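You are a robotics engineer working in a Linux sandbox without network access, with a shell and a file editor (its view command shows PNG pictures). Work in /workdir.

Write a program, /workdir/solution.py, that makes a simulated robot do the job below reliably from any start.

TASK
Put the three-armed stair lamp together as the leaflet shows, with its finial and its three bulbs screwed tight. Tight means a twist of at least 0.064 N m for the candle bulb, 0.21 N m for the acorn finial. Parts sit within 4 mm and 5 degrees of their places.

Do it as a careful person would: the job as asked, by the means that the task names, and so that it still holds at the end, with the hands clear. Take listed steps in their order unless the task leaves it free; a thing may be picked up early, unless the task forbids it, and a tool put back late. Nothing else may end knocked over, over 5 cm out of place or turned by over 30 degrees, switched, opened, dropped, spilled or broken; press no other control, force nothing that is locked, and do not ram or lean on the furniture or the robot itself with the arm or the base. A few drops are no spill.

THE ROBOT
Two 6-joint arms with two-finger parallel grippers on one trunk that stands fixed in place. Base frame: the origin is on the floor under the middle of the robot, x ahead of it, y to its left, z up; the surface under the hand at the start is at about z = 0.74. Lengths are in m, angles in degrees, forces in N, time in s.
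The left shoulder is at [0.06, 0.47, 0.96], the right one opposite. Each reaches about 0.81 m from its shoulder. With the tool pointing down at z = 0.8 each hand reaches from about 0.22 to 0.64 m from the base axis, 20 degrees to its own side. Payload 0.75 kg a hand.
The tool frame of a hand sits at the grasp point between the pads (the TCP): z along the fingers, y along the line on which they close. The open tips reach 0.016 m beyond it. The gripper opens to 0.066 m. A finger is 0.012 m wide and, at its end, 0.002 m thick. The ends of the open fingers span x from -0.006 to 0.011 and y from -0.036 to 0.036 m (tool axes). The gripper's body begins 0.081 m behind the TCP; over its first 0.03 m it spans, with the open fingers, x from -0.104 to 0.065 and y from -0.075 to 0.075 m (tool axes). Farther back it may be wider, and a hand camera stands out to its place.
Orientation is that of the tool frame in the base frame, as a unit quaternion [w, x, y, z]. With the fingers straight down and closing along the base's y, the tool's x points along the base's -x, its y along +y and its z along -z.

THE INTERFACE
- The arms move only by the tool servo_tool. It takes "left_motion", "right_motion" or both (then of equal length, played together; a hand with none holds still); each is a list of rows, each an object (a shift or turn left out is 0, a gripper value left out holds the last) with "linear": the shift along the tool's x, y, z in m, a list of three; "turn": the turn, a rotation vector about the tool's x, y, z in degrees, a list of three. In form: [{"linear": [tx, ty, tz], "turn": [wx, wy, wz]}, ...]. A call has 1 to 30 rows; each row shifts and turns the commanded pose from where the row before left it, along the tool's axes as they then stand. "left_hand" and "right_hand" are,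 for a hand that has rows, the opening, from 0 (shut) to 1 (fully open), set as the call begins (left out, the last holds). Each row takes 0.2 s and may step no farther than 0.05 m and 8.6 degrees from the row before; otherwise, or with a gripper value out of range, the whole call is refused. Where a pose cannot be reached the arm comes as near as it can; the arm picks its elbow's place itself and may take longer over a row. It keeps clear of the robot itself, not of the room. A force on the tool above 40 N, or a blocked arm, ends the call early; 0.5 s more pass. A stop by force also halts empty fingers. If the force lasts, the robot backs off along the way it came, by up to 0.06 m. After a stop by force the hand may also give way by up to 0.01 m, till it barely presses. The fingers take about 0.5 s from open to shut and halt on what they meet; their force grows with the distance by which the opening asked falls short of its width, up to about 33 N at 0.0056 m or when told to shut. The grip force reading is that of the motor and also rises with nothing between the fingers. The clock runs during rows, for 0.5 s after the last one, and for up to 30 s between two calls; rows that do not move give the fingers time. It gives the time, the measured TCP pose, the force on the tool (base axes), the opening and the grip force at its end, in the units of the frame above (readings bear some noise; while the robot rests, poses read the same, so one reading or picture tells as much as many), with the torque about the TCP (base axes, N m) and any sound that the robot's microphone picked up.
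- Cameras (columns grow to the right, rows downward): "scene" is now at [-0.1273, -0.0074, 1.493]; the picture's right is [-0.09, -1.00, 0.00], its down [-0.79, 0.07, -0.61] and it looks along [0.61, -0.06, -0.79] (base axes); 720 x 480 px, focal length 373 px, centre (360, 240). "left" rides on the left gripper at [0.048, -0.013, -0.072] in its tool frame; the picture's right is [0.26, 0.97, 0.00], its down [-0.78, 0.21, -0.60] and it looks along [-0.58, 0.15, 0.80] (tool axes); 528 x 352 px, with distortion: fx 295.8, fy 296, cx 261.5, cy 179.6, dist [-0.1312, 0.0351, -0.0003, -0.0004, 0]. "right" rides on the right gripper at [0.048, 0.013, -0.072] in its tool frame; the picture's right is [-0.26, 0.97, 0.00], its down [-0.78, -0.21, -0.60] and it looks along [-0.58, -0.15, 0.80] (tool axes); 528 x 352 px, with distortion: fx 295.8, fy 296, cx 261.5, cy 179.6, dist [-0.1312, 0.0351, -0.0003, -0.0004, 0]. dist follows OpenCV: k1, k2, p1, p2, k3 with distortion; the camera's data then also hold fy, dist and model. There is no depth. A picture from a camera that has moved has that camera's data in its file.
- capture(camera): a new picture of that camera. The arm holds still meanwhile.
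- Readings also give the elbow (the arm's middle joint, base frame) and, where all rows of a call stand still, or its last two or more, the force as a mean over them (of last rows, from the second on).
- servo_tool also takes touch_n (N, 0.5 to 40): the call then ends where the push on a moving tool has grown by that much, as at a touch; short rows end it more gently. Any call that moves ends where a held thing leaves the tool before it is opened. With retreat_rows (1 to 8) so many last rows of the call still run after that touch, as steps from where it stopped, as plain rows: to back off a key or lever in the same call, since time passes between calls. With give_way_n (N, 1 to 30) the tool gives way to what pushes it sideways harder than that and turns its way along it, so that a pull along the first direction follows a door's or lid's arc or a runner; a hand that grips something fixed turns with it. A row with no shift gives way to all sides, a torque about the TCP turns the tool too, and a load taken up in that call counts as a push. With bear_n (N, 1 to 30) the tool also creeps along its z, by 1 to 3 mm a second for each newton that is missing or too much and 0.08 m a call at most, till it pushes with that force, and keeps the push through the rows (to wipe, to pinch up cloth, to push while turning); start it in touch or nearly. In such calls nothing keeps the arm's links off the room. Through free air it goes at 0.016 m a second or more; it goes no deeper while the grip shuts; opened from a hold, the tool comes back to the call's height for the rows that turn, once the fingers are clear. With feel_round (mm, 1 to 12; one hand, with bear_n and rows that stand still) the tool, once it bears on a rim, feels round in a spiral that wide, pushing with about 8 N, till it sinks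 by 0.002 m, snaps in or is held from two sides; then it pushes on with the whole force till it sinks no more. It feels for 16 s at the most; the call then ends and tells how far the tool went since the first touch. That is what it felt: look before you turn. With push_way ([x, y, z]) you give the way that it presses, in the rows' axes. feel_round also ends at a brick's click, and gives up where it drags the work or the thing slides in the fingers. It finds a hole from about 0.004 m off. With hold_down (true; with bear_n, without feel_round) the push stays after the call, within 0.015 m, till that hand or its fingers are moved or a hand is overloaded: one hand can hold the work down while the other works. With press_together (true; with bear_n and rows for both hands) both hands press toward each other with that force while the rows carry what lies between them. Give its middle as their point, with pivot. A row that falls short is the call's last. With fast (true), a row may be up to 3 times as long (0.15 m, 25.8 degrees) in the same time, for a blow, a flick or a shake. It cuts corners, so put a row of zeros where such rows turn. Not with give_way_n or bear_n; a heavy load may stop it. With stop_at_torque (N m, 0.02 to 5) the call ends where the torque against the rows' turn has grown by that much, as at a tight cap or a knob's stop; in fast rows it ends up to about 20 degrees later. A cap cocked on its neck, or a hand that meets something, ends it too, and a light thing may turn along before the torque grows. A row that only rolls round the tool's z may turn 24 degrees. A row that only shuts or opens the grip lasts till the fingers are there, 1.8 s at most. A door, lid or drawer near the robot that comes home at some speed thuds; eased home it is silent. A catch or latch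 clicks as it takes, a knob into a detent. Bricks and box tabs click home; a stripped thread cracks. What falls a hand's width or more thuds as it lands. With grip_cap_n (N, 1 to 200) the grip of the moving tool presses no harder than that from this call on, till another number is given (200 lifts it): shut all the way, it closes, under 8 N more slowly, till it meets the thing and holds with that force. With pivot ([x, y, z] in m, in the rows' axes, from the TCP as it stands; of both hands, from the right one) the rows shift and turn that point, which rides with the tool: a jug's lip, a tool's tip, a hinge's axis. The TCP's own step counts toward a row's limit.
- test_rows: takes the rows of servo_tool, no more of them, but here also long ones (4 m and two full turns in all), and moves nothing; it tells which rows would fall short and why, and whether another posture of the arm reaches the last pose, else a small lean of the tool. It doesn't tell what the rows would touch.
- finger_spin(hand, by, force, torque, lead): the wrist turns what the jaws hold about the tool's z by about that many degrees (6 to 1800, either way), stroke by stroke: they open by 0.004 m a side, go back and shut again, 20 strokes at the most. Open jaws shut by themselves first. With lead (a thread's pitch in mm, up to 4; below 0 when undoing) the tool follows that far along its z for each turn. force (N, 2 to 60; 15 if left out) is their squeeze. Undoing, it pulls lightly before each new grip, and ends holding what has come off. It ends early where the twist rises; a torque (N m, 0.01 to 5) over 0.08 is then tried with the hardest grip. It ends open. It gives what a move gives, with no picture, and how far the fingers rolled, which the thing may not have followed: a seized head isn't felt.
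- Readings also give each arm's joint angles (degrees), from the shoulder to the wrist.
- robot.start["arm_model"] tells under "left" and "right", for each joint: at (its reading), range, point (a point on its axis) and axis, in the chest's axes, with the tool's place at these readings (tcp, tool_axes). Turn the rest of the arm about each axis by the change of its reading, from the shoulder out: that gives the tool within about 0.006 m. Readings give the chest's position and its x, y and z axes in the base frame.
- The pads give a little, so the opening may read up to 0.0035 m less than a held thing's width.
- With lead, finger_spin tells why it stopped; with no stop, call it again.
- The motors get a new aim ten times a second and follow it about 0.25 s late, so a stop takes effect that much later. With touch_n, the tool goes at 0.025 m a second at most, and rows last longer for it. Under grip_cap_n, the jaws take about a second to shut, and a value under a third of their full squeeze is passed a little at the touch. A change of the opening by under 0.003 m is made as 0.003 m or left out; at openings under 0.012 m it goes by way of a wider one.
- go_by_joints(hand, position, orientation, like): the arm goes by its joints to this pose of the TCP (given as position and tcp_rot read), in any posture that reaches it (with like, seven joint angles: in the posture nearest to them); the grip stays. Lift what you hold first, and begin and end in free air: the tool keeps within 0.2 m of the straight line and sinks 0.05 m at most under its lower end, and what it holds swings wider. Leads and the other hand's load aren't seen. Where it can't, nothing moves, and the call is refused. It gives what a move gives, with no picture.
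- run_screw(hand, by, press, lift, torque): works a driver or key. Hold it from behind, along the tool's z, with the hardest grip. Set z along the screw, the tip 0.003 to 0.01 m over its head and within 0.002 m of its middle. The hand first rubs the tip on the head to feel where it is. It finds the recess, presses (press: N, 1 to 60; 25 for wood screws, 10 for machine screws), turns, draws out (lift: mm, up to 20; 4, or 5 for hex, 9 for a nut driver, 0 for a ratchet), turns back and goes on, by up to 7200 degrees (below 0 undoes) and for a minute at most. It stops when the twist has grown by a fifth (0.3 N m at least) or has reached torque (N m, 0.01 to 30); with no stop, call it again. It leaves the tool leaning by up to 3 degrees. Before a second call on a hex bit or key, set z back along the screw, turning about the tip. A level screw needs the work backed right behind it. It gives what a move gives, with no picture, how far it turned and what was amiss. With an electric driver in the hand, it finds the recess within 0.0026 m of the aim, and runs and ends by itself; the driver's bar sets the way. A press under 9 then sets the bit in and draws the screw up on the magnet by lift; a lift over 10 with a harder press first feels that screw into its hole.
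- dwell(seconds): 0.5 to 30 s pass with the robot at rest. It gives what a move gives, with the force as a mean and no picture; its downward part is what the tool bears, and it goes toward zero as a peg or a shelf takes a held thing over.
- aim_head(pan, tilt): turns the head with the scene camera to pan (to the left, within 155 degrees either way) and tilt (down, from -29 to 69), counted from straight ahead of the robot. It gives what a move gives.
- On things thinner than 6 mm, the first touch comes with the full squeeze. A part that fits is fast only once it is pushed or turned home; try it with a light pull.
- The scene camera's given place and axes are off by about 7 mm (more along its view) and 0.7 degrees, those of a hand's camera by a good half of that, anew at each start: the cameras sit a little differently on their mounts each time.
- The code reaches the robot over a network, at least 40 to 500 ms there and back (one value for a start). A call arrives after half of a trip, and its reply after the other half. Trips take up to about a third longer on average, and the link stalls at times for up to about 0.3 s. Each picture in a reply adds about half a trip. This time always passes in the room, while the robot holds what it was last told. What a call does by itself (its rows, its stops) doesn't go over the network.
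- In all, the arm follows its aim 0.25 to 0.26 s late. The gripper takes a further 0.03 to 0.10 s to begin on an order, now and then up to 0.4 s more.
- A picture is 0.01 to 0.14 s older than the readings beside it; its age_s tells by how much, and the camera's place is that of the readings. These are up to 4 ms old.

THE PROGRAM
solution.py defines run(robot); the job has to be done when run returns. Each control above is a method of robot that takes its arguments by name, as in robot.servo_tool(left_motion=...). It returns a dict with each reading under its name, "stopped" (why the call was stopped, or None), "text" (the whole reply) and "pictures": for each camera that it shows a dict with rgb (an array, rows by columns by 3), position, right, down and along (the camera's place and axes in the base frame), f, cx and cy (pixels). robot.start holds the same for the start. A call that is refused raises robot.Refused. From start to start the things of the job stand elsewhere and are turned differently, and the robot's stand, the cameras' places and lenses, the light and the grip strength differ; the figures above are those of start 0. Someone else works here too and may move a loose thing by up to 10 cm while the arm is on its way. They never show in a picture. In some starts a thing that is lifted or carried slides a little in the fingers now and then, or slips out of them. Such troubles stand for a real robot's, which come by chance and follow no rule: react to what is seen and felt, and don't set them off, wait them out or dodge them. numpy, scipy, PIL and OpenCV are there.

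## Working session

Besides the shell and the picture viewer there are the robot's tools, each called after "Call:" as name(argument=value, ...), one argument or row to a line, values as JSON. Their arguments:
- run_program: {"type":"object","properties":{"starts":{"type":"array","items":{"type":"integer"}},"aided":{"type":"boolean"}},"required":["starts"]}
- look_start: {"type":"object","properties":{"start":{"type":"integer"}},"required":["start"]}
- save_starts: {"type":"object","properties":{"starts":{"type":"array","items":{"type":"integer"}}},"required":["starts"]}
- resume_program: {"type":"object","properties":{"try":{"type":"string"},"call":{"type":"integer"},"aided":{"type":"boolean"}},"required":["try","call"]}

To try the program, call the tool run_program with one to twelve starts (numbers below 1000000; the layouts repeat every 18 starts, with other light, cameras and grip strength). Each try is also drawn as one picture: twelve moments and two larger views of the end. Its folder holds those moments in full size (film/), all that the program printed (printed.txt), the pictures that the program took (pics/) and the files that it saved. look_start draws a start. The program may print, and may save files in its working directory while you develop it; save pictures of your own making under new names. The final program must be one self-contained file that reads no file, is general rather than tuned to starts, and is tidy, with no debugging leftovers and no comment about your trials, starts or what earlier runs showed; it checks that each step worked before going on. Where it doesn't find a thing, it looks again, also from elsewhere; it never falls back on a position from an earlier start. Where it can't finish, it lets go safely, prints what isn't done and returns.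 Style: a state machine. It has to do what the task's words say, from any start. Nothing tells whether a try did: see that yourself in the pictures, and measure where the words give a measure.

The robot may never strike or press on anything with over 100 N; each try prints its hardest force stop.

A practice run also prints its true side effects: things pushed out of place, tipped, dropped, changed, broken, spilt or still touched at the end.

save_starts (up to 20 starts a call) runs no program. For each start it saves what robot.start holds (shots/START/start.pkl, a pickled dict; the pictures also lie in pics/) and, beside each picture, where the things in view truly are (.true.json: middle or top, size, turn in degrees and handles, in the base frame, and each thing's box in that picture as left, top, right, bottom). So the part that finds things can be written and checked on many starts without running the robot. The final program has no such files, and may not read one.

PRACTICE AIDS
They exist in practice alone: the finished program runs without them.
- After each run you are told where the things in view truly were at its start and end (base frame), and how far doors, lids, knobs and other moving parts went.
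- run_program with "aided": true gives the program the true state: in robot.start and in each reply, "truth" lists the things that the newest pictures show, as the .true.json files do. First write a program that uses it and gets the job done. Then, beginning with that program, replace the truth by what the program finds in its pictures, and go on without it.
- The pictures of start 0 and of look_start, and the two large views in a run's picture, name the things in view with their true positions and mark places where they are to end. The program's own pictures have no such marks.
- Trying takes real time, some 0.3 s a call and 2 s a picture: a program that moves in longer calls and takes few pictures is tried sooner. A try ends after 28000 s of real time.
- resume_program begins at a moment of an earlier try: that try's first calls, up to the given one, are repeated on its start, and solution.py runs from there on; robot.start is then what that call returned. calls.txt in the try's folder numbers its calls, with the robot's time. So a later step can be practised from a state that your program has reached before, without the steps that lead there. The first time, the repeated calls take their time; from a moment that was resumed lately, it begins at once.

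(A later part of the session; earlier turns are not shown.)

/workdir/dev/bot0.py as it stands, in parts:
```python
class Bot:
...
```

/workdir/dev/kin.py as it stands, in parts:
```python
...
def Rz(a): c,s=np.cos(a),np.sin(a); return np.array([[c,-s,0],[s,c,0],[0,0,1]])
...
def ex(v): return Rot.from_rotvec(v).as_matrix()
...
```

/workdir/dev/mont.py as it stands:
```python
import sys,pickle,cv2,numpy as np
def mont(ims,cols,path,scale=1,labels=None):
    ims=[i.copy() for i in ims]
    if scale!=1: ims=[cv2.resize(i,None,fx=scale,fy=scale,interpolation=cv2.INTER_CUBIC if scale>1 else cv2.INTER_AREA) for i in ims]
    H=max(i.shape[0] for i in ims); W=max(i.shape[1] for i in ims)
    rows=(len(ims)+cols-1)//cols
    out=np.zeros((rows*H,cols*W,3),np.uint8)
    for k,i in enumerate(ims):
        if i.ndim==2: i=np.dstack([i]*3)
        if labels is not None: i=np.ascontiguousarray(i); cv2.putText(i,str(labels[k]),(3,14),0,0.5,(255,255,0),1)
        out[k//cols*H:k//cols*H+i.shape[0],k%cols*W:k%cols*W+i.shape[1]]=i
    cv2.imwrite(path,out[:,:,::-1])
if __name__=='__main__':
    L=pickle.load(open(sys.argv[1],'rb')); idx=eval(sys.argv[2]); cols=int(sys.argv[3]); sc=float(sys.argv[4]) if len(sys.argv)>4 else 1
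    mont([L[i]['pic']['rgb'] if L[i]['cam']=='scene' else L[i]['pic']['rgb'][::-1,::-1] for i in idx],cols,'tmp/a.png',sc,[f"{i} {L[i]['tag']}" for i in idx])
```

Call:
run_program(
  starts=[0,18],
  aided=true,
)

```text
start 0: the program ran to its end; ended at 138 s after 115 calls; force stops 0; side effects: none; picture: runs/005_start0/film.png
truly, at the start (base frame, m): lamp foot middle [0.487, 0.046, 0.834], turned 165.0 degrees; lamp arm middle [0.449, 0.46, 0.771], turned -177.0 degrees; fluted shade middle [0.613, -0.27, 0.78], turned 29.0 degrees; lamp arm middle [0.494, 0.286, 0.785], turned 1.0 degrees; fluted shade middle [0.708, -0.379, 0.78], turned -138.0 degrees; lamp arm middle [0.606, 0.316, 0.771], turned 85.0 degrees; fluted shade middle [0.451, -0.441, 0.78], turned 42.0 degrees; hub cover middle [0.334, 0.236, 0.754], turned -26.0 degrees; turned column middle [0.288, 0.383, 0.77], turned -8.0 degrees; candle bulb middle [0.349, 0.032, 0.753], turned -142.0 degrees; candle bulb middle [0.326, -0.117, 0.753], turned -102.0 degrees; candle bulb middle [0.331, -0.273, 0.753], turned -106.0 degrees; acorn finial middle [0.316, -0.209, 0.754], turned -31.0 degrees; bulb holder middle [0.44, -0.25, 0.75], turned -90.0 degrees; arm holder middle [0.489, 0.286, 0.757], turned -89.0 degrees; leaflet middle [0.704, 0.03, 0.873], turned -90.0 degrees
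truly, at the end (base frame, m): lamp foot middle [0.487, 0.046, 0.834], turned 165.0 degrees; lamp arm middle [0.449, 0.46, 0.771], turned -177.0 degrees; fluted shade middle [0.613, -0.27, 0.78], turned 29.0 degrees; lamp arm middle [0.494, 0.286, 0.785], turned 1.0 degrees; fluted shade middle [0.708, -0.379, 0.78], turned -138.0 degrees; lamp arm middle [0.606, 0.316, 0.771], turned 85.0 degrees; fluted shade middle [0.451, -0.441, 0.78], turned 42.0 degrees; hub cover middle [0.334, 0.236, 0.754], turned -26.0 degrees; turned column middle [0.288, 0.383, 0.77], turned -8.0 degrees; candle bulb middle [0.349, 0.032, 0.753], turned -142.0 degrees; candle bulb middle [0.326, -0.117, 0.753], turned -102.0 degrees; candle bulb middle [0.331, -0.273, 0.753], turned -106.0 degrees; acorn finial middle [0.316, -0.209, 0.754], turned -31.0 degrees; bulb holder middle [0.44, -0.25, 0.75], turned -90.0 degrees; arm holder middle [0.489, 0.286, 0.757], turned -89.0 degrees; leaflet middle [0.704, 0.03, 0.873], turned -90.0 degrees
goj 1.8 left t 1.8 cmd [0.3 0.3 1. ] err [-0.1 -2.1 -5.6] [ 0.7  0.9 -0.2] F [2.1, -1.9, 0.2] M [0.01, 0.05, 0.04] w 0.066 0.0 
time: 1.8
left_position: [0.2999, 0.2979, 0.9944]
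left_tcp_rot: [-0.008, 0.002, 1.0, 0.006]
left_contact_force: [2.1, -1.9, 0.2]
left_moment: [0.01, 0.05, 0.04]
left_grip_width: 0.066
left_finger_force: 0.0
left_joint angles: [35.7, -9.8, 0.0, 113.6, 0.0, 77.4, 35.5]
left_elbow: [0.0661, 0.4661, 1.266]
right_position: [0.3546, -0.2204, 0.9981]
right_tcp_rot: [-0.006, -0.002, 1.0, -0.006]
right_contact_force: [-0.2, 0.4, -0.1]
right_moment: [0.02, 0.03, 0.0]
right_grip_width: 0.066
right_finger_force: 0.1
right_joint angles: [40.3, 6.7, 0.0, 93.5, 0.0, 80.8, 40.0]
right_elbow: [0.1321, -0.4089, 1.251]
chest position: [0.0, -0.0001, 0.96]
chest axes: [[1.0, 0.0, 0.0], [0.0, 1.0, 0.0], [0.0, 0.0, 1.0]]
head pan, tilt: [-5.3, 52.1]
goj 1.4 right t 3.2 cmd [ 0.3 -0.3  1. ] err [-0.5  1.  -6.2] [-0.7  1.   0. ] F [1.6, 1.4, 1.1] M [-0.02, 0.05, -0.02] w 0.066 0.0 
skip column -30 45
far arm3 [-0.0039  0.0044 -0.0162] None
far foot [-0.0016  0.0056 -0.0113] None
far foot [-0.0015  0.0029 -0.017 ] None
far foot [-0.0006  0.0031 -0.0156] None
far foot [-0.0063  0.0026 -0.0107] None
far foot [-0.0007  0.006  -0.011 ] None
far foot [-0.0027 -0.0005 -0.0186] None
far foot [-0.0036 -0.0057 -0.0127] None

start 18: the program ran to its end; ended at 117 s after 115 calls; force stops 0; side effects: none; picture: runs/005_start18/film.png
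truly, at the start (base frame, m): lamp foot middle [0.487, 0.046, 0.834], turned 165.0 degrees; lamp arm middle [0.449, 0.46, 0.771], turned -177.0 degrees; fluted shade middle [0.613, -0.27, 0.78], turned 29.0 degrees; lamp arm middle [0.494, 0.286, 0.785], turned 1.0 degrees; fluted shade middle [0.708, -0.379, 0.78], turned -138.0 degrees; lamp arm middle [0.606, 0.316, 0.771], turned 85.0 degrees; fluted shade middle [0.451, -0.441, 0.78], turned 42.0 degrees; hub cover middle [0.334, 0.236, 0.754], turned -26.0 degrees; turned column middle [0.288, 0.383, 0.77], turned -8.0 degrees; candle bulb middle [0.349, 0.032, 0.753], turned -142.0 degrees; candle bulb middle [0.326, -0.117, 0.753], turned -102.0 degrees; candle bulb middle [0.331, -0.273, 0.753], turned -106.0 degrees; acorn finial middle [0.316, -0.209, 0.754], turned -31.0 degrees; bulb holder middle [0.44, -0.25, 0.75], turned -90.0 degrees; arm holder middle [0.489, 0.286, 0.757], turned -89.0 degrees
truly, at the end (base frame, m): lamp foot middle [0.487, 0.046, 0.834], turned 165.0 degrees; lamp arm middle [0.449, 0.46, 0.771], turned -177.0 degrees; fluted shade middle [0.613, -0.27, 0.78], turned 29.0 degrees; lamp arm middle [0.494, 0.286, 0.785], turned 1.0 degrees; fluted shade middle [0.708, -0.379, 0.78], turned -138.0 degrees; lamp arm middle [0.606, 0.316, 0.771], turned 85.0 degrees; fluted shade middle [0.451, -0.441, 0.78], turned 42.0 degrees; hub cover middle [0.334, 0.236, 0.754], turned -26.0 degrees; turned column middle [0.288, 0.383, 0.77], turned -8.0 degrees; candle bulb middle [0.349, 0.032, 0.753], turned -142.0 degrees; candle bulb middle [0.326, -0.117, 0.753], turned -102.0 degrees; candle bulb middle [0.331, -0.273, 0.753], turned -106.0 degrees; acorn finial middle [0.316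, -0.209, 0.754], turned -31.0 degrees; bulb holder middle [0.44, -0.25, 0.75], turned -90.0 degrees; arm holder middle [0.489, 0.286, 0.757], turned -89.0 degrees; leaflet middle [0.704, 0.03, 0.873], turned -90.0 degrees
goj 1.5 left t 1.5 cmd [0.3 0.3 1. ] err [-0.3 -1.1 -4.8] [ 0.8  1.3 -0.1] F [1.9, -2.2, 0.8] M [0.02, 0.01, 0.03] w 0.066 0.0 
time: 1.5
left_position: [0.2997, 0.2989, 0.9952]
left_tcp_rot: [-0.011, 0.001, 1.0, 0.007]
left_contact_force: [1.9, -2.2, 0.8]
left_moment: [0.02, 0.01, 0.03]
left_grip_width: 0.066
left_finger_force: 0.0
left_joint angles: [35.5, -9.7, 0.0, 113.4, 0.1, 77.8, 35.3]
left_elbow: [0.0659, 0.465, 1.2659]
right_position: [0.4009, -0.2608, 1.0557]
right_tcp_rot: [-0.009, -0.002, 1.0, -0.004]
right_contact_force: [0.3, 0.1, 1.2]
right_moment: [-0.05, 0.02, -0.06]
right_grip_width: 0.066
right_finger_force: 0.0
right_joint angles: [31.5, 8.7, 0.0, 79.9, 0.1, 92.6, 31.2]
right_elbow: [0.1491, -0.4162, 1.2481]
chest position: [0.0, -0.0, 0.96]
chest axes: [[1.0, 0.0, 0.0], [0.0, 1.0, 0.0], [0.0, 0.0, 1.0]]
head pan, tilt: [-5.7, 55.6]
goj 1.5 right t 3.0 cmd [ 0.3 -0.3  1. ] err [ 0.8 -1.6 -5.5] [-0.6  1.1  0. ] F [1.6, 1.3, 0.1] M [-0.04, 0.01, 0.04] w 0.066 0.1 
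skip column -30 45
far arm3 [-0.0037  0.0032 -0.0163] None
far foot [-0.0011  0.0063 -0.0116] None
far foot [-0.0004  0.0036 -0.0174] None
far foot [-0.0007  0.0038 -0.0156] None
far foot [-0.0069  0.0025 -0.0112] None
far foot [-0.003  -0.0007 -0.0184] None
far foot [-0.0032 -0.0064 -0.0128] None
```

```bash
cd /workdir; ls -l --time-style=full-iso runs runs/*/log.pkl
```

```text
-rw-r--r-- 1 agent agent  4961868 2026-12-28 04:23:34.225282952 +0000 runs/003_start0/log.pkl
-rw-r--r-- 1 agent agent 26792884 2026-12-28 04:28:32.385295528 +0000 runs/004_start0/log.pkl
-rw-r--r-- 1 agent agent 26138273 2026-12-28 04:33:35.757308324 +0000 runs/005_start0/log.pkl
-rw-r--r-- 1 agent agent 26139137 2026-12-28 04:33:23.165307792 +0000 runs/005_start18/log.pkl

runs:
total 20
drwxr-xr-x 3 agent agent 4096 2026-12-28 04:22:35.831919951 +0000 002_start6
drwxr-xr-x 4 agent agent 4096 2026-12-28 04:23:39.581283178 +0000 003_start0
drwxr-xr-x 4 agent agent 4096 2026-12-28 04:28:52.085296359 +0000 004_start0
drwxr-xr-x 4 agent agent 4096 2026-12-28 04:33:42.877308624 +0000 005_start0
drwxr-xr-x 4 agent agent 4096 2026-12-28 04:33:29.817308073 +0000 005_start18
```

```bash
cd /workdir; python3 -c "
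import pickle
L=pickle.load(open('runs/005_start0/log.pkl','rb'))
print([(i,e['tag']) for i,e in enumerate(L)])"; python3 dev/mont.py runs/005_start0/log.pkl "[1,2,4,5,6,8,14,16,19]" 3
```

```text
[(0, ''), (1, 'column'), (2, 'arm'), (3, 'arm'), (4, 'arm'), (5, 'arm'), (6, 'arm'), (7, 'armH'), (8, 'armH'), (9, 'armH'), (10, 'armH'), (11, 'arm3'), (12, 'arm3'), (13, 'cover'), (14, 'foot'), (15, 'foot'), (16, 'foot'), (17, 'foot'), (18, 'foot'), (19, 'foot'), (20, 'high'), (21, 'high'), (22, 'high'), (23, 'bH'), (24, 'bH'), (25, 'shade'), (26, 'shade'), (27, 'shade'), (28, 'shade'), (29, 'shade'), (30, 'high'), (31, 'foot'), (32, 'foot'), (33, 'high'), (34, 'grip'), (35, ''), (36, 'grip'), (37, ''), (38, 'open'), (39, 'grip'), (40, 'shut'), (41, 'half'), (42, 'shut'), (43, 'half')]
```

View /workdir/tmp/a.png

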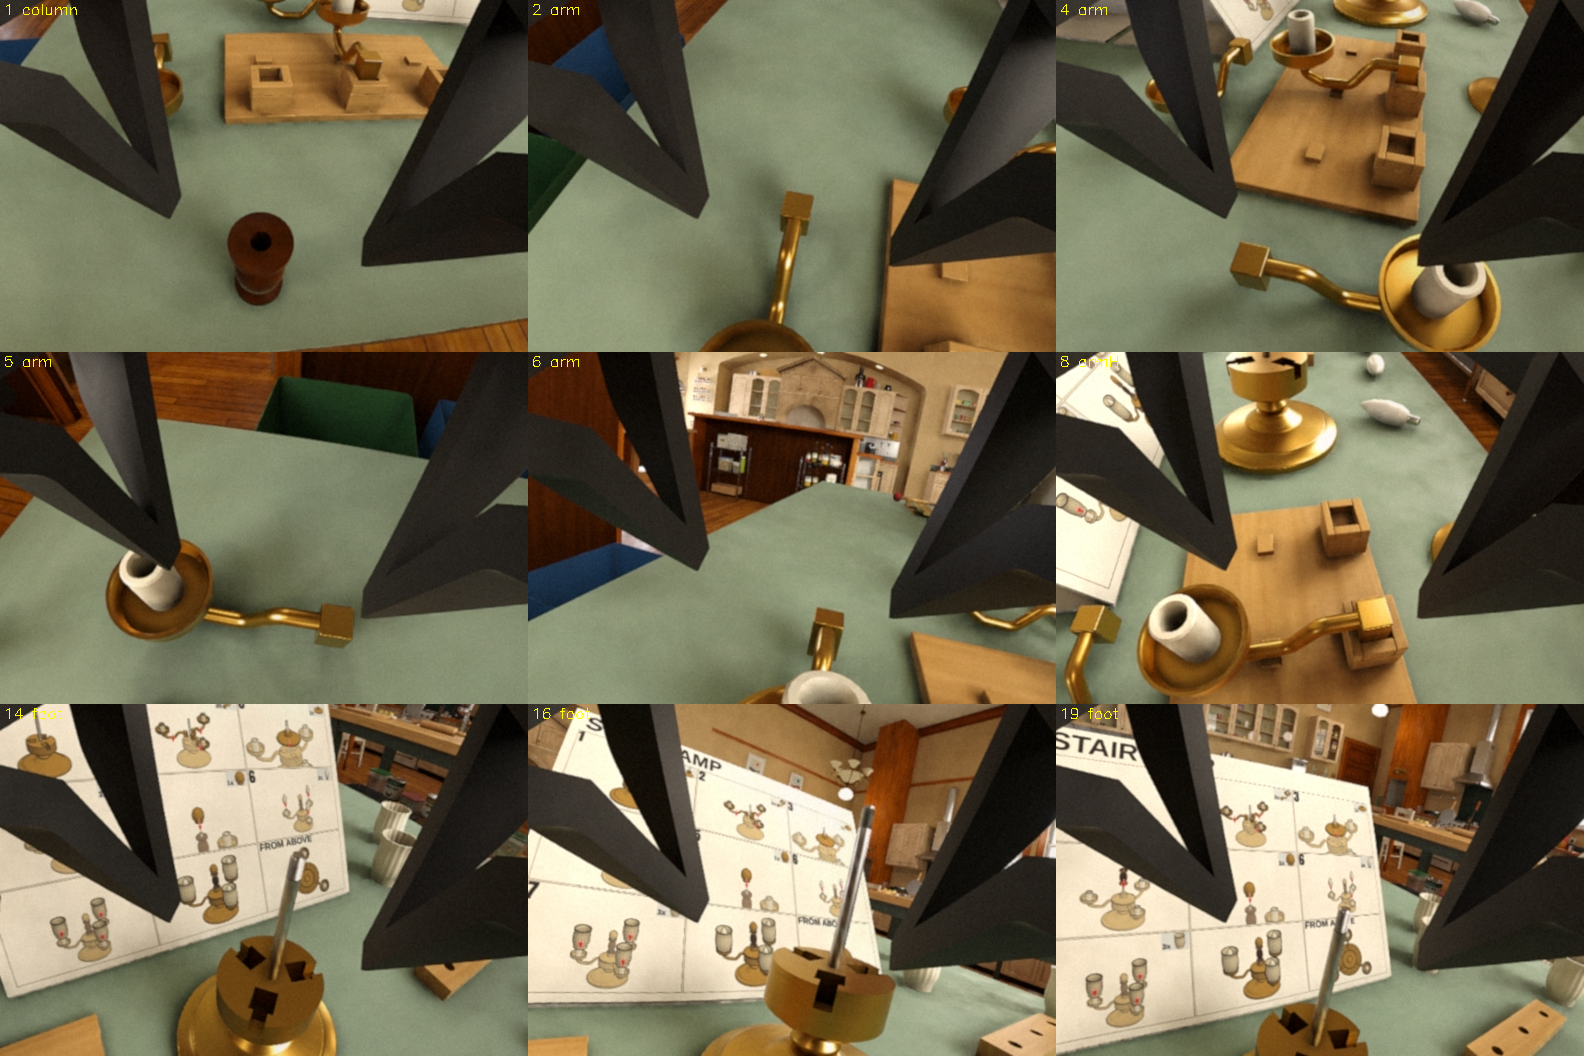

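```bash
cd /workdir; python3 dev/mont.py runs/005_start0/log.pkl "[25,27,28,34,36,39,40,41,42]" 3
```

```text
(no output)
```

View /workdir/tmp/a.png

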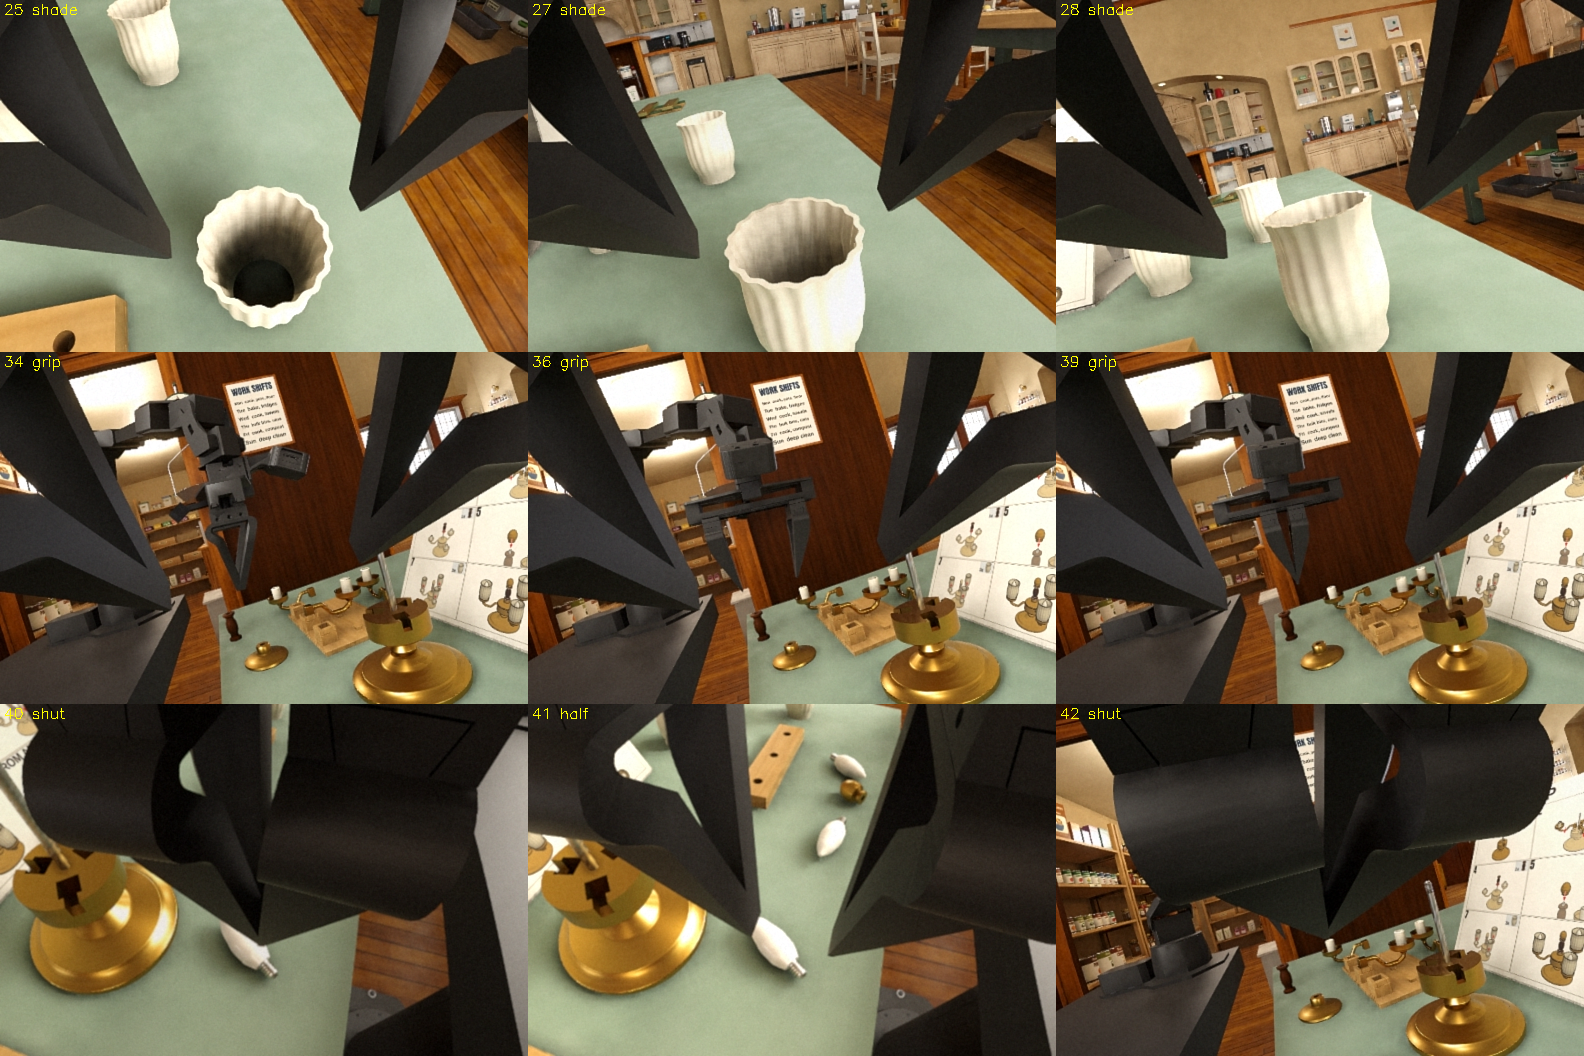

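```bash
cd /workdir
cat > dev/boxfit.py <<'E'
exec(open('/workdir/dev/kin.py').read())
from scipy.optimize import least_squares
def proj(pic,Pc):
    x=Pc[...,0]/Pc[...,2]; y=Pc[...,1]/Pc[...,2]
    if 'dist' in pic:
        k1,k2,p1,p2,k3=pic['dist']; r2=x*x+y*y; f=1+k1*r2+k2*r2*r2
        x,y=x*f+2*p1*x*y+p2*(r2+2*x*x),y*f+p1*(r2+2*y*y)+2*p2*x*y
    return np.stack([pic['f']*x+pic['cx'],pic.get('fy',pic['f'])*y+pic['cy']],-1)
def camRp(pic):
    R=np.array([pic['right'],pic['down'],pic['along']]).T; u,s,v=np.linalg.svd(R); return u@v,np.array(pic['position'])
def lathe(pr,n=48):
    a=np.linspace(0,2*np.pi,n,endpoint=False)
    return np.vstack([np.c_[r*np.cos(a),r*np.sin(a),np.full(n,z)] for r,z in pr])
def pts(t):
    n=t['name']; c=np.array(t['centre']); s=np.array(t['size'])
    if n=='lamp foot': P=lathe([(.07,0),(.07,.005),(.034,.06),(.034,.085),(.0035,.188)])
    elif n=='hub cover': P=lathe([(.039,0),(.039,.003),(.011,.028)])
    elif n=='turned column': P=lathe([(.0125,0),(.0135,.03),(.0125,.06)])
    elif n=='fluted shade': P=lathe([(.02,0),(.027,.03),(.029,.08)])
    elif n=='bulb holder': P=np.array([[x,y,z] for x in(-.1,.1) for y in(-.022,.022) for z in(0,.02)])
    elif n=='arm holder': P=np.array([[x,y,z] for x in(-.118,.118) for y in(-.069,.069) for z in(0,.008)])
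    elif n=='candle bulb' or n=='acorn finial' or n=='lamp arm': return c[None]
    else: return None
    return P@Rz(np.radians(t['yaw'])).T+[c[0],c[1],.74]
def boxfit(pic,truth):
    R0,p0=camRp(pic); H,W=pic['rgb'].shape[:2]
    items=[(pts(t),np.array(t['box'],float),t['name']) for t in truth if pts(t) is not None and 'box' in t]
    def res(x,detail=False):
        R=ex(x[:3])@R0; p=p0+x[3:]; out=[]
        for P,b,n in items:
            Pc=(P-p)@R
            clip=(b[0]<=0)|(b[1]<=0)|(b[2]>=W-1)|(b[3]>=H-1)
            if clip: continue
            uv=proj(pic,Pc)
            if len(P)==1: r=(uv[0]-(b[:2]+b[2:])/2)*(.3 if n!='lamp arm' else .05)
            else: r=np.r_[uv.min(0),uv.max(0)]-b
            out.append(r)
        if detail: return out
        return np.concatenate(out+[x[:3]/.1,x[3:]/.02])
    s=least_squares(res,np.zeros(6),loss='soft_l1',x_scale=[1,1,1,.2,.2,.2])
    r=res(s.x,True)
    return ex(s.x[:3])@R0,p0+s.x[3:],s.x,(np.concatenate(r) if r else np.zeros(0))
if __name__=='__main__':
  for run in ('005_start0','005_start18'):
    L=pickle.load(open(f'runs/{run}/log.pkl','rb'))
    for i,e in enumerate(L):
        R,p,x,r=boxfit(e['pic'],e['truth'])
        if len(r)>=14 and i<37: print(i,e['cam'],np.degrees(x[:3]).round(1),(x[3:]*1000).round(0),len(r),'rms %.1f'%r.std(), np.delete(e['read'][e['cam']+'_joint angles'],2).round() if e['cam']!='scene' else '')
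E
python3 dev/boxfit.py
```

```text
(no output)
```

```bash
cd /workdir; python3 -c "
import pickle
L=pickle.load(open('runs/005_start0/log.pkl','rb'))
print(L[8]['truth']); print(L[0]['truth'][:2])"; ls runs/005_start0/pics | head; cat runs/005_start0/pics/004_left.json
```

```text
[{'name': 'lamp foot', 'centre': [0.487, 0.046, 0.834], 'size': [0.14, 0.14, 0.188], 'yaw': 165.0, 'tilt': 0, 'foot_top_z': [0.74, 0.928]}, {'name': 'lamp arm', 'centre': [0.449, 0.46, 0.771], 'size': [0.122, 0.052, 0.066], 'yaw': -177.0, 'tilt': 0, 'foot_top_z': [0.738, 0.805]}, {'name': 'fluted shade', 'centre': [0.613, -0.27, 0.78], 'size': [0.06, 0.057, 0.08], 'yaw': 29.0, 'tilt': 0, 'foot_top_z': [0.74, 0.82]}, {'name': 'lamp arm', 'centre': [0.494, 0.286, 0.785], 'size': [0.122, 0.052, 0.066], 'yaw': 1.0, 'tilt': 3, 'foot_top_z': [0.749, 0.822]}, {'name': 'fluted shade', 'centre': [0.708, -0.379, 0.78], 'size': [0.06, 0.057, 0.08], 'yaw': -138.0, 'tilt': 0, 'foot_top_z': [0.74, 0.82]}, {'name': 'lamp arm', 'centre': [0.606, 0.316, 0.771], 'size': [0.122, 0.052, 0.066], 'yaw': 85.0, 'tilt': 0, 'foot_top_z': [0.738, 0.805]}, {'name': 'fluted shade', 'centre': [0.451, -0.441, 0.78], 'size': [0.06, 0.057, 0.08], 'yaw': 42.0, 'tilt': 0, 'foot_top_z': [0.74, 0.82]}, {'name': 'hub cover', 'centre': [0.334, 0.236, 0.754], 'size': [0.078, 0.078, 0.028], 'yaw': -26.0, 'tilt': 0, 'foot_top_z': [0.74, 0.768]}, {'name': 'turned column', 'centre': [0.288, 0.383, 0.77], 'size': [0.027, 0.027, 0.06], 'yaw': -8.0, 'tilt': 0, 'foot_top_z': [0.74, 0.8]}, {'name': 'candle bulb', 'centre': [0.349, 0.032, 0.753], 'size': [0.027, 0.027, 0.074], 'yaw': -142.0, 'tilt': 86, 'foot_top_z': [0.735, 0.771]}, {'name': 'candle bulb', 'centre': [0.326, -0.117, 0.753], 'size': [0.027, 0.027, 0.074], 'yaw': -102.0, 'tilt':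 86, 'foot_top_z': [0.737, 0.769]}, {'name': 'candle bulb', 'centre': [0.331, -0.273, 0.753], 'size': [0.027, 0.027, 0.074], 'yaw': -106.0, 'tilt': 86, 'foot_top_z': [0.735, 0.771]}, {'name': 'acorn finial', 'centre': [0.316, -0.209, 0.754], 'size': [0.029, 0.029, 0.038], 'yaw': -31.0, 'tilt': 90, 'foot_top_z': [0.74, 0.769]}, {'name': 'arm holder', 'centre': [0.489, 0.286, 0.757], 'size': [0.236, 0.138, 0.035], 'yaw': -89.0, 'tilt': 0, 'foot_top_z': [0.74, 0.775]}, {'name': 'bulb holder', 'centre': [0.44, -0.25, 0.75], 'size': [0.2, 0.044, 0.02], 'yaw': -90.0, 'tilt': 0, 'foot_top_z': [0.74, 0.76]}, {'name': 'leaflet', 'centre': [0.704, 0.03, 0.873], 'size': [0.42, 0.193, 0.265], 'yaw': -90.0, 'tilt': 0, 'foot_top_z': [0.74, 1.005]}]
[{'name': 'lamp foot', 'centre': [0.487, 0.046, 0.834], 'size': [0.14, 0.14, 0.188], 'yaw': 165.0, 'tilt': 0, 'foot_top_z': [0.74, 0.928]}, {'name': 'lamp arm', 'centre': [0.449, 0.46, 0.771], 'size': [0.122, 0.052, 0.066], 'yaw': -177.0, 'tilt': 0, 'foot_top_z': [0.738, 0.805]}]
000_left.json
000_left.png
000_right.json
000_right.png
000_scene.json
000_scene.png
003_scene.json
003_scene.png
006_left.json
006_left.pngcat: runs/005_start0/pics/004_left.json: No such file or directory
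```

```bash
cd /workdir; python3 - <<'E'
import json
__name__='x'
exec(open('dev/boxfit.py').read())
for i in range(18):
    s=pickle.load(open(f'shots/{i}/start.pkl','rb')); o=f'{i:2d}'
    for c in('left','right','scene'):
        t=json.load(open(f'shots/{i}/pics/000_{c}.true.json'))['things']
        R,p,x,r=boxfit(s['pictures'][c],t)
        if c!='scene':
            R0,p0=camRp(s['pictures'][c]); tc=np.array(s[c+'_position'])
            d=p+ex(x[:3])@(tc-p0)-tc
        else: d=x[3:]
        o+=f" | {np.degrees(x[:3]).round(1)} {(d*1000).round(0)} {len(r)} {r.std():.1f}"
    print(o, s['pictures']['scene']['f'],s['pictures']['left']['f'])
E
```

```text
 0 | [-2.4  2.2 -0.7] [-0.  3.  3.] 18 1.1 | [-0.3  0.2 -3.8] [ 2. -0.  4.] 16 6.6 | [-0.  -0.6  0.4] [-8. -7.  6.] 46 0.9 372.8 295.8
 1 | [ 0.7  5.  -3.6] [36. 14. 20.] 20 2.5 | [-4.3 -0.5 -1.1] [-6.  0. -0.] 18 1.1 | [ 0.4 -0.3  0.7] [ 2.  5. -7.] 46 0.5 364.2 295.8
 2 | [-1.5  0.4  0.7] [-9. 13. -4.] 24 8.8 | [-1.5 -2.1 -0.8] [  5. -11.  -4.] 16 0.7 | [-0.2 -0.1 -0.3] [ -1.   2. -10.] 46 0.4 355.1 295.8
 3 | [ 0.9 -1.9  0.9] [-27.   1.   9.] 24 11.0 | [ 0.1 -0.8  1.2] [ 7. 17.  5.] 26 6.1 | [0.2 0.  0.8] [-13.   4.   3.] 46 0.4 357.3 295.8
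 4 | [ 1.1 -5.5 -2.3] [-23.   0.  -1.] 22 1.8 | [ 2.8 -0.5 -3.4] [  3. -20.  -3.] 28 14.7 | [-0.1  0.1  0.6] [-5. -3. 21.] 46 0.3 282.9 295.8
 5 | [-0.4  3.4 -3.7] [1. 4. 7.] 20 5.6 | [-4.9 -2.2  1.2] [10.  5. -6.] 10 1.5 | [ 0.2  0.1 -0. ] [  5.   5. -15.] 46 0.7 268.7 295.8
 6 | [-4.7  1.5  1.7] [22. 12. 41.] 18 4.4 | [ 3.6  8.7 -4.4] [ 51. -29.  46.] 20 10.1 | [ 0.   0.4 -0.7] [2. 5. 1.] 46 0.4 273.0 295.8
 7 | [-0.2  3.9  1. ] [11. -2. -2.] 28 11.3 | [-5.3 -0.2 -1.8] [ 6. -8. -7.] 20 1.0 | [ 0.1 -0.5 -0.8] [-6. -8.  1.] 46 0.4 285.5 295.8
 8 | [ 0.4 -2.2 -3.2] [-12.  -6.   7.] 14 2.1 | [-5.3 -5.5 -0.7] [  0.  14. -14.] 12 0.8 | [-0.1  0.2  0.5] [-3. -4. -6.] 46 0.7 346.8 295.8
 9 | [ 2.7 -1.2  0.7] [ 8.  2. -4.] 22 4.0 | [-1.9  1.3 -4.3] [ 5.  1. -5.] 20 4.9 | [-0.4 -0.1 -0.5] [ 1. -2.  5.] 46 1.1 312.1 295.8
10 | [-4.4 -0.2  1.5] [ -9. -12.  -6.] 22 1.0 | [-2.3  1.1  3.8] [15. -1. 24.] 28 7.9 | [ 0.2 -0.6  0.4] [-7. -2.  7.] 46 0.5 306.5 295.8
11 | [ 2.  -2.9 -2.6] [-5. -3.  4.] 28 1.8 | [-3.2 -5.8  2.5] [12.  4. -4.] 14 0.7 | [-0.2 -0.2 -0.6] [-1.  7. -5.] 44 0.4 324.9 295.8
12 | [-4.4  6.3  1.9] [-0.  7.  1.] 12 1.8 | [-1.1 -1.8  2.4] [-9. 12. -4.] 14 0.4 | [ 0.4 -1.  -0.5] [-6. -8.  1.] 46 0.5 321.2 295.8
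13 | [1.9 0.6 2.8] [ 2. -0.  1.] 20 1.6 | [-3.  -3.2  6. ] [-5. -5. -2.] 16 1.6 | [0.3 0.6 0.6] [-6. -8. -0.] 46 0.5 366.0 295.8
14 | [-8.8  3.5  3.1] [15. 38. 61.] 18 6.5 | [1.5 0.1 2.3] [ 3. -4. 12.] 26 8.4 | [ 0.5 -0.4 -0.1] [ 5. -1. -8.] 44 0.4 322.1 295.8
15 | [ 2.   0.2 -3.4] [-7. 11. -8.] 8 0.6 | [3.3 0.9 1.2] [ -1. -17.   5.] 30 7.5 | [ 0.2 -0.3  0. ] [-7. -1.  6.] 46 1.8 269.6 295.8
16 | [ 1.2 -3.2 -2. ] [-4. -6.  0.] 28 1.8 | [4.  3.4 2.2] [ 23. -14.  30.] 20 8.8 | [-0.9  0.4  0.4] [4. 2. 9.] 46 0.6 328.3 295.8
17 | [0.8 4.9 1.2] [35. -6. 25.] 22 2.4 | [3.  2.6 1.8] [  2. -10. -16.] 20 11.2 | [-1.1  0.1  0.7] [  3.   3. -10.] 46 0.4 294.5 295.8
```

```bash
cd /workdir; python3 - <<'E'
import sys; sys.path.insert(0,'dev')
from mont import *
ims=[pickle.load(open(f'shots/{i}/start.pkl','rb'))['pictures']['left' if i%3 else 'right']['rgb'][::-1,::-1] for i in range(2,18)]
mont(ims,4,'tmp/a.png',0.75,list(range(2,18)))
E
```

```text
(no output)
```

View /workdir/tmp/a.png

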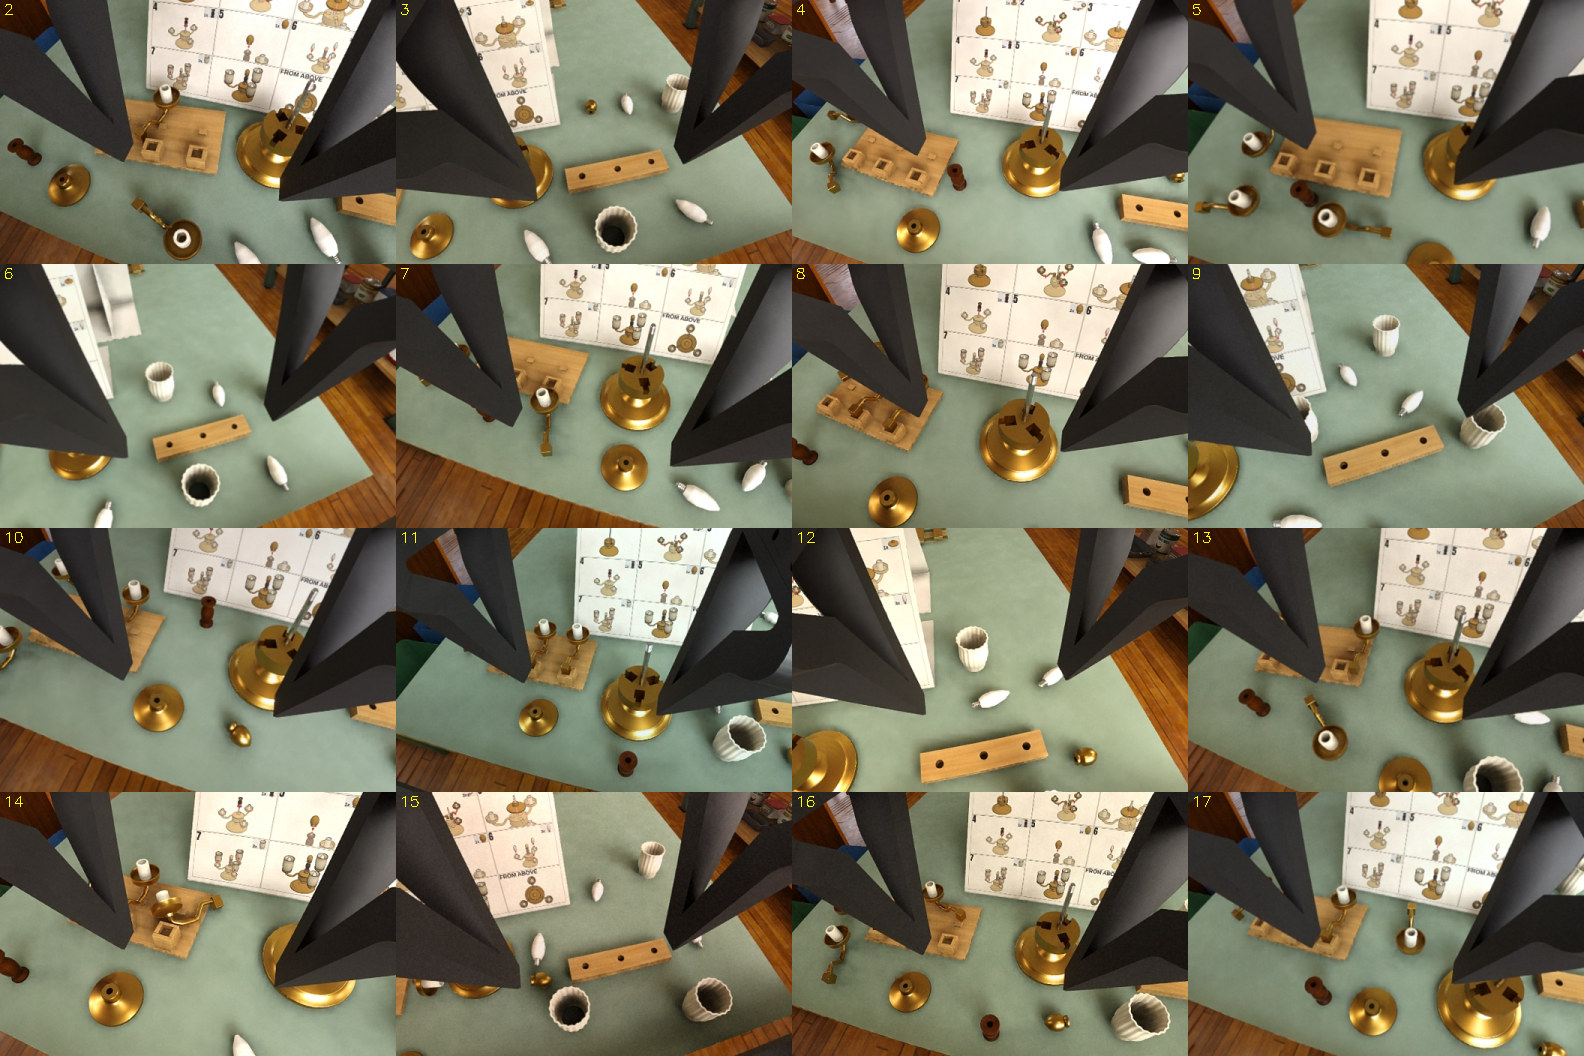

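```bash
cd /workdir; python3 - <<'E'
import sys; sys.path.insert(0,'dev')
from mont import *
L=pickle.load(open('runs/005_start18/log.pkl','rb')); M=pickle.load(open('runs/005_start0/log.pkl','rb'));K=pickle.load(open('runs/004_start0/log.pkl','rb'))
def c(L,i,x,y,w,h): return cv2.resize(L[i]['pic']['rgb'][::-1,::-1][y:y+h,x:x+w],(520,int(520*h/w)),interpolation=cv2.INTER_CUBIC)
mont([c(M,34,340,190,160,160),c(M,34,210,220,110,110),c(M,16,220,192,160,160),c(M,4,200,0,180,150),c(K,3,220,0,150,150),c(M,14,180,172,180,180)],3,'tmp/a.png')
E
python3 dev/mont.py runs/005_start18/log.pkl "[10,11,13,17,31,32]" 3; cp tmp/a.png tmp/b.png; python3 - <<'E'
import sys; sys.path.insert(0,'/workdir/dev')
from mont import *
M=pickle.load(open('/workdir/runs/005_start0/log.pkl','rb'));K=pickle.load(open('/workdir/runs/004_start0/log.pkl','rb'))
def c(L,i,x,y,w,h): return cv2.resize(L[i]['pic']['rgb'][::-1,::-1][y:y+h,x:x+w],(520,int(520*h/w)),interpolation=cv2.INTER_CUBIC)
mont([c(M,34,340,190,160,160),c(M,34,210,220,110,110),c(M,16,220,192,160,160),c(M,4,200,0,180,150),c(K,3,220,0,150,150),c(M,14,180,172,180,180)],3,'/workdir/tmp/a.png')
E
```

```text
(no output)
```

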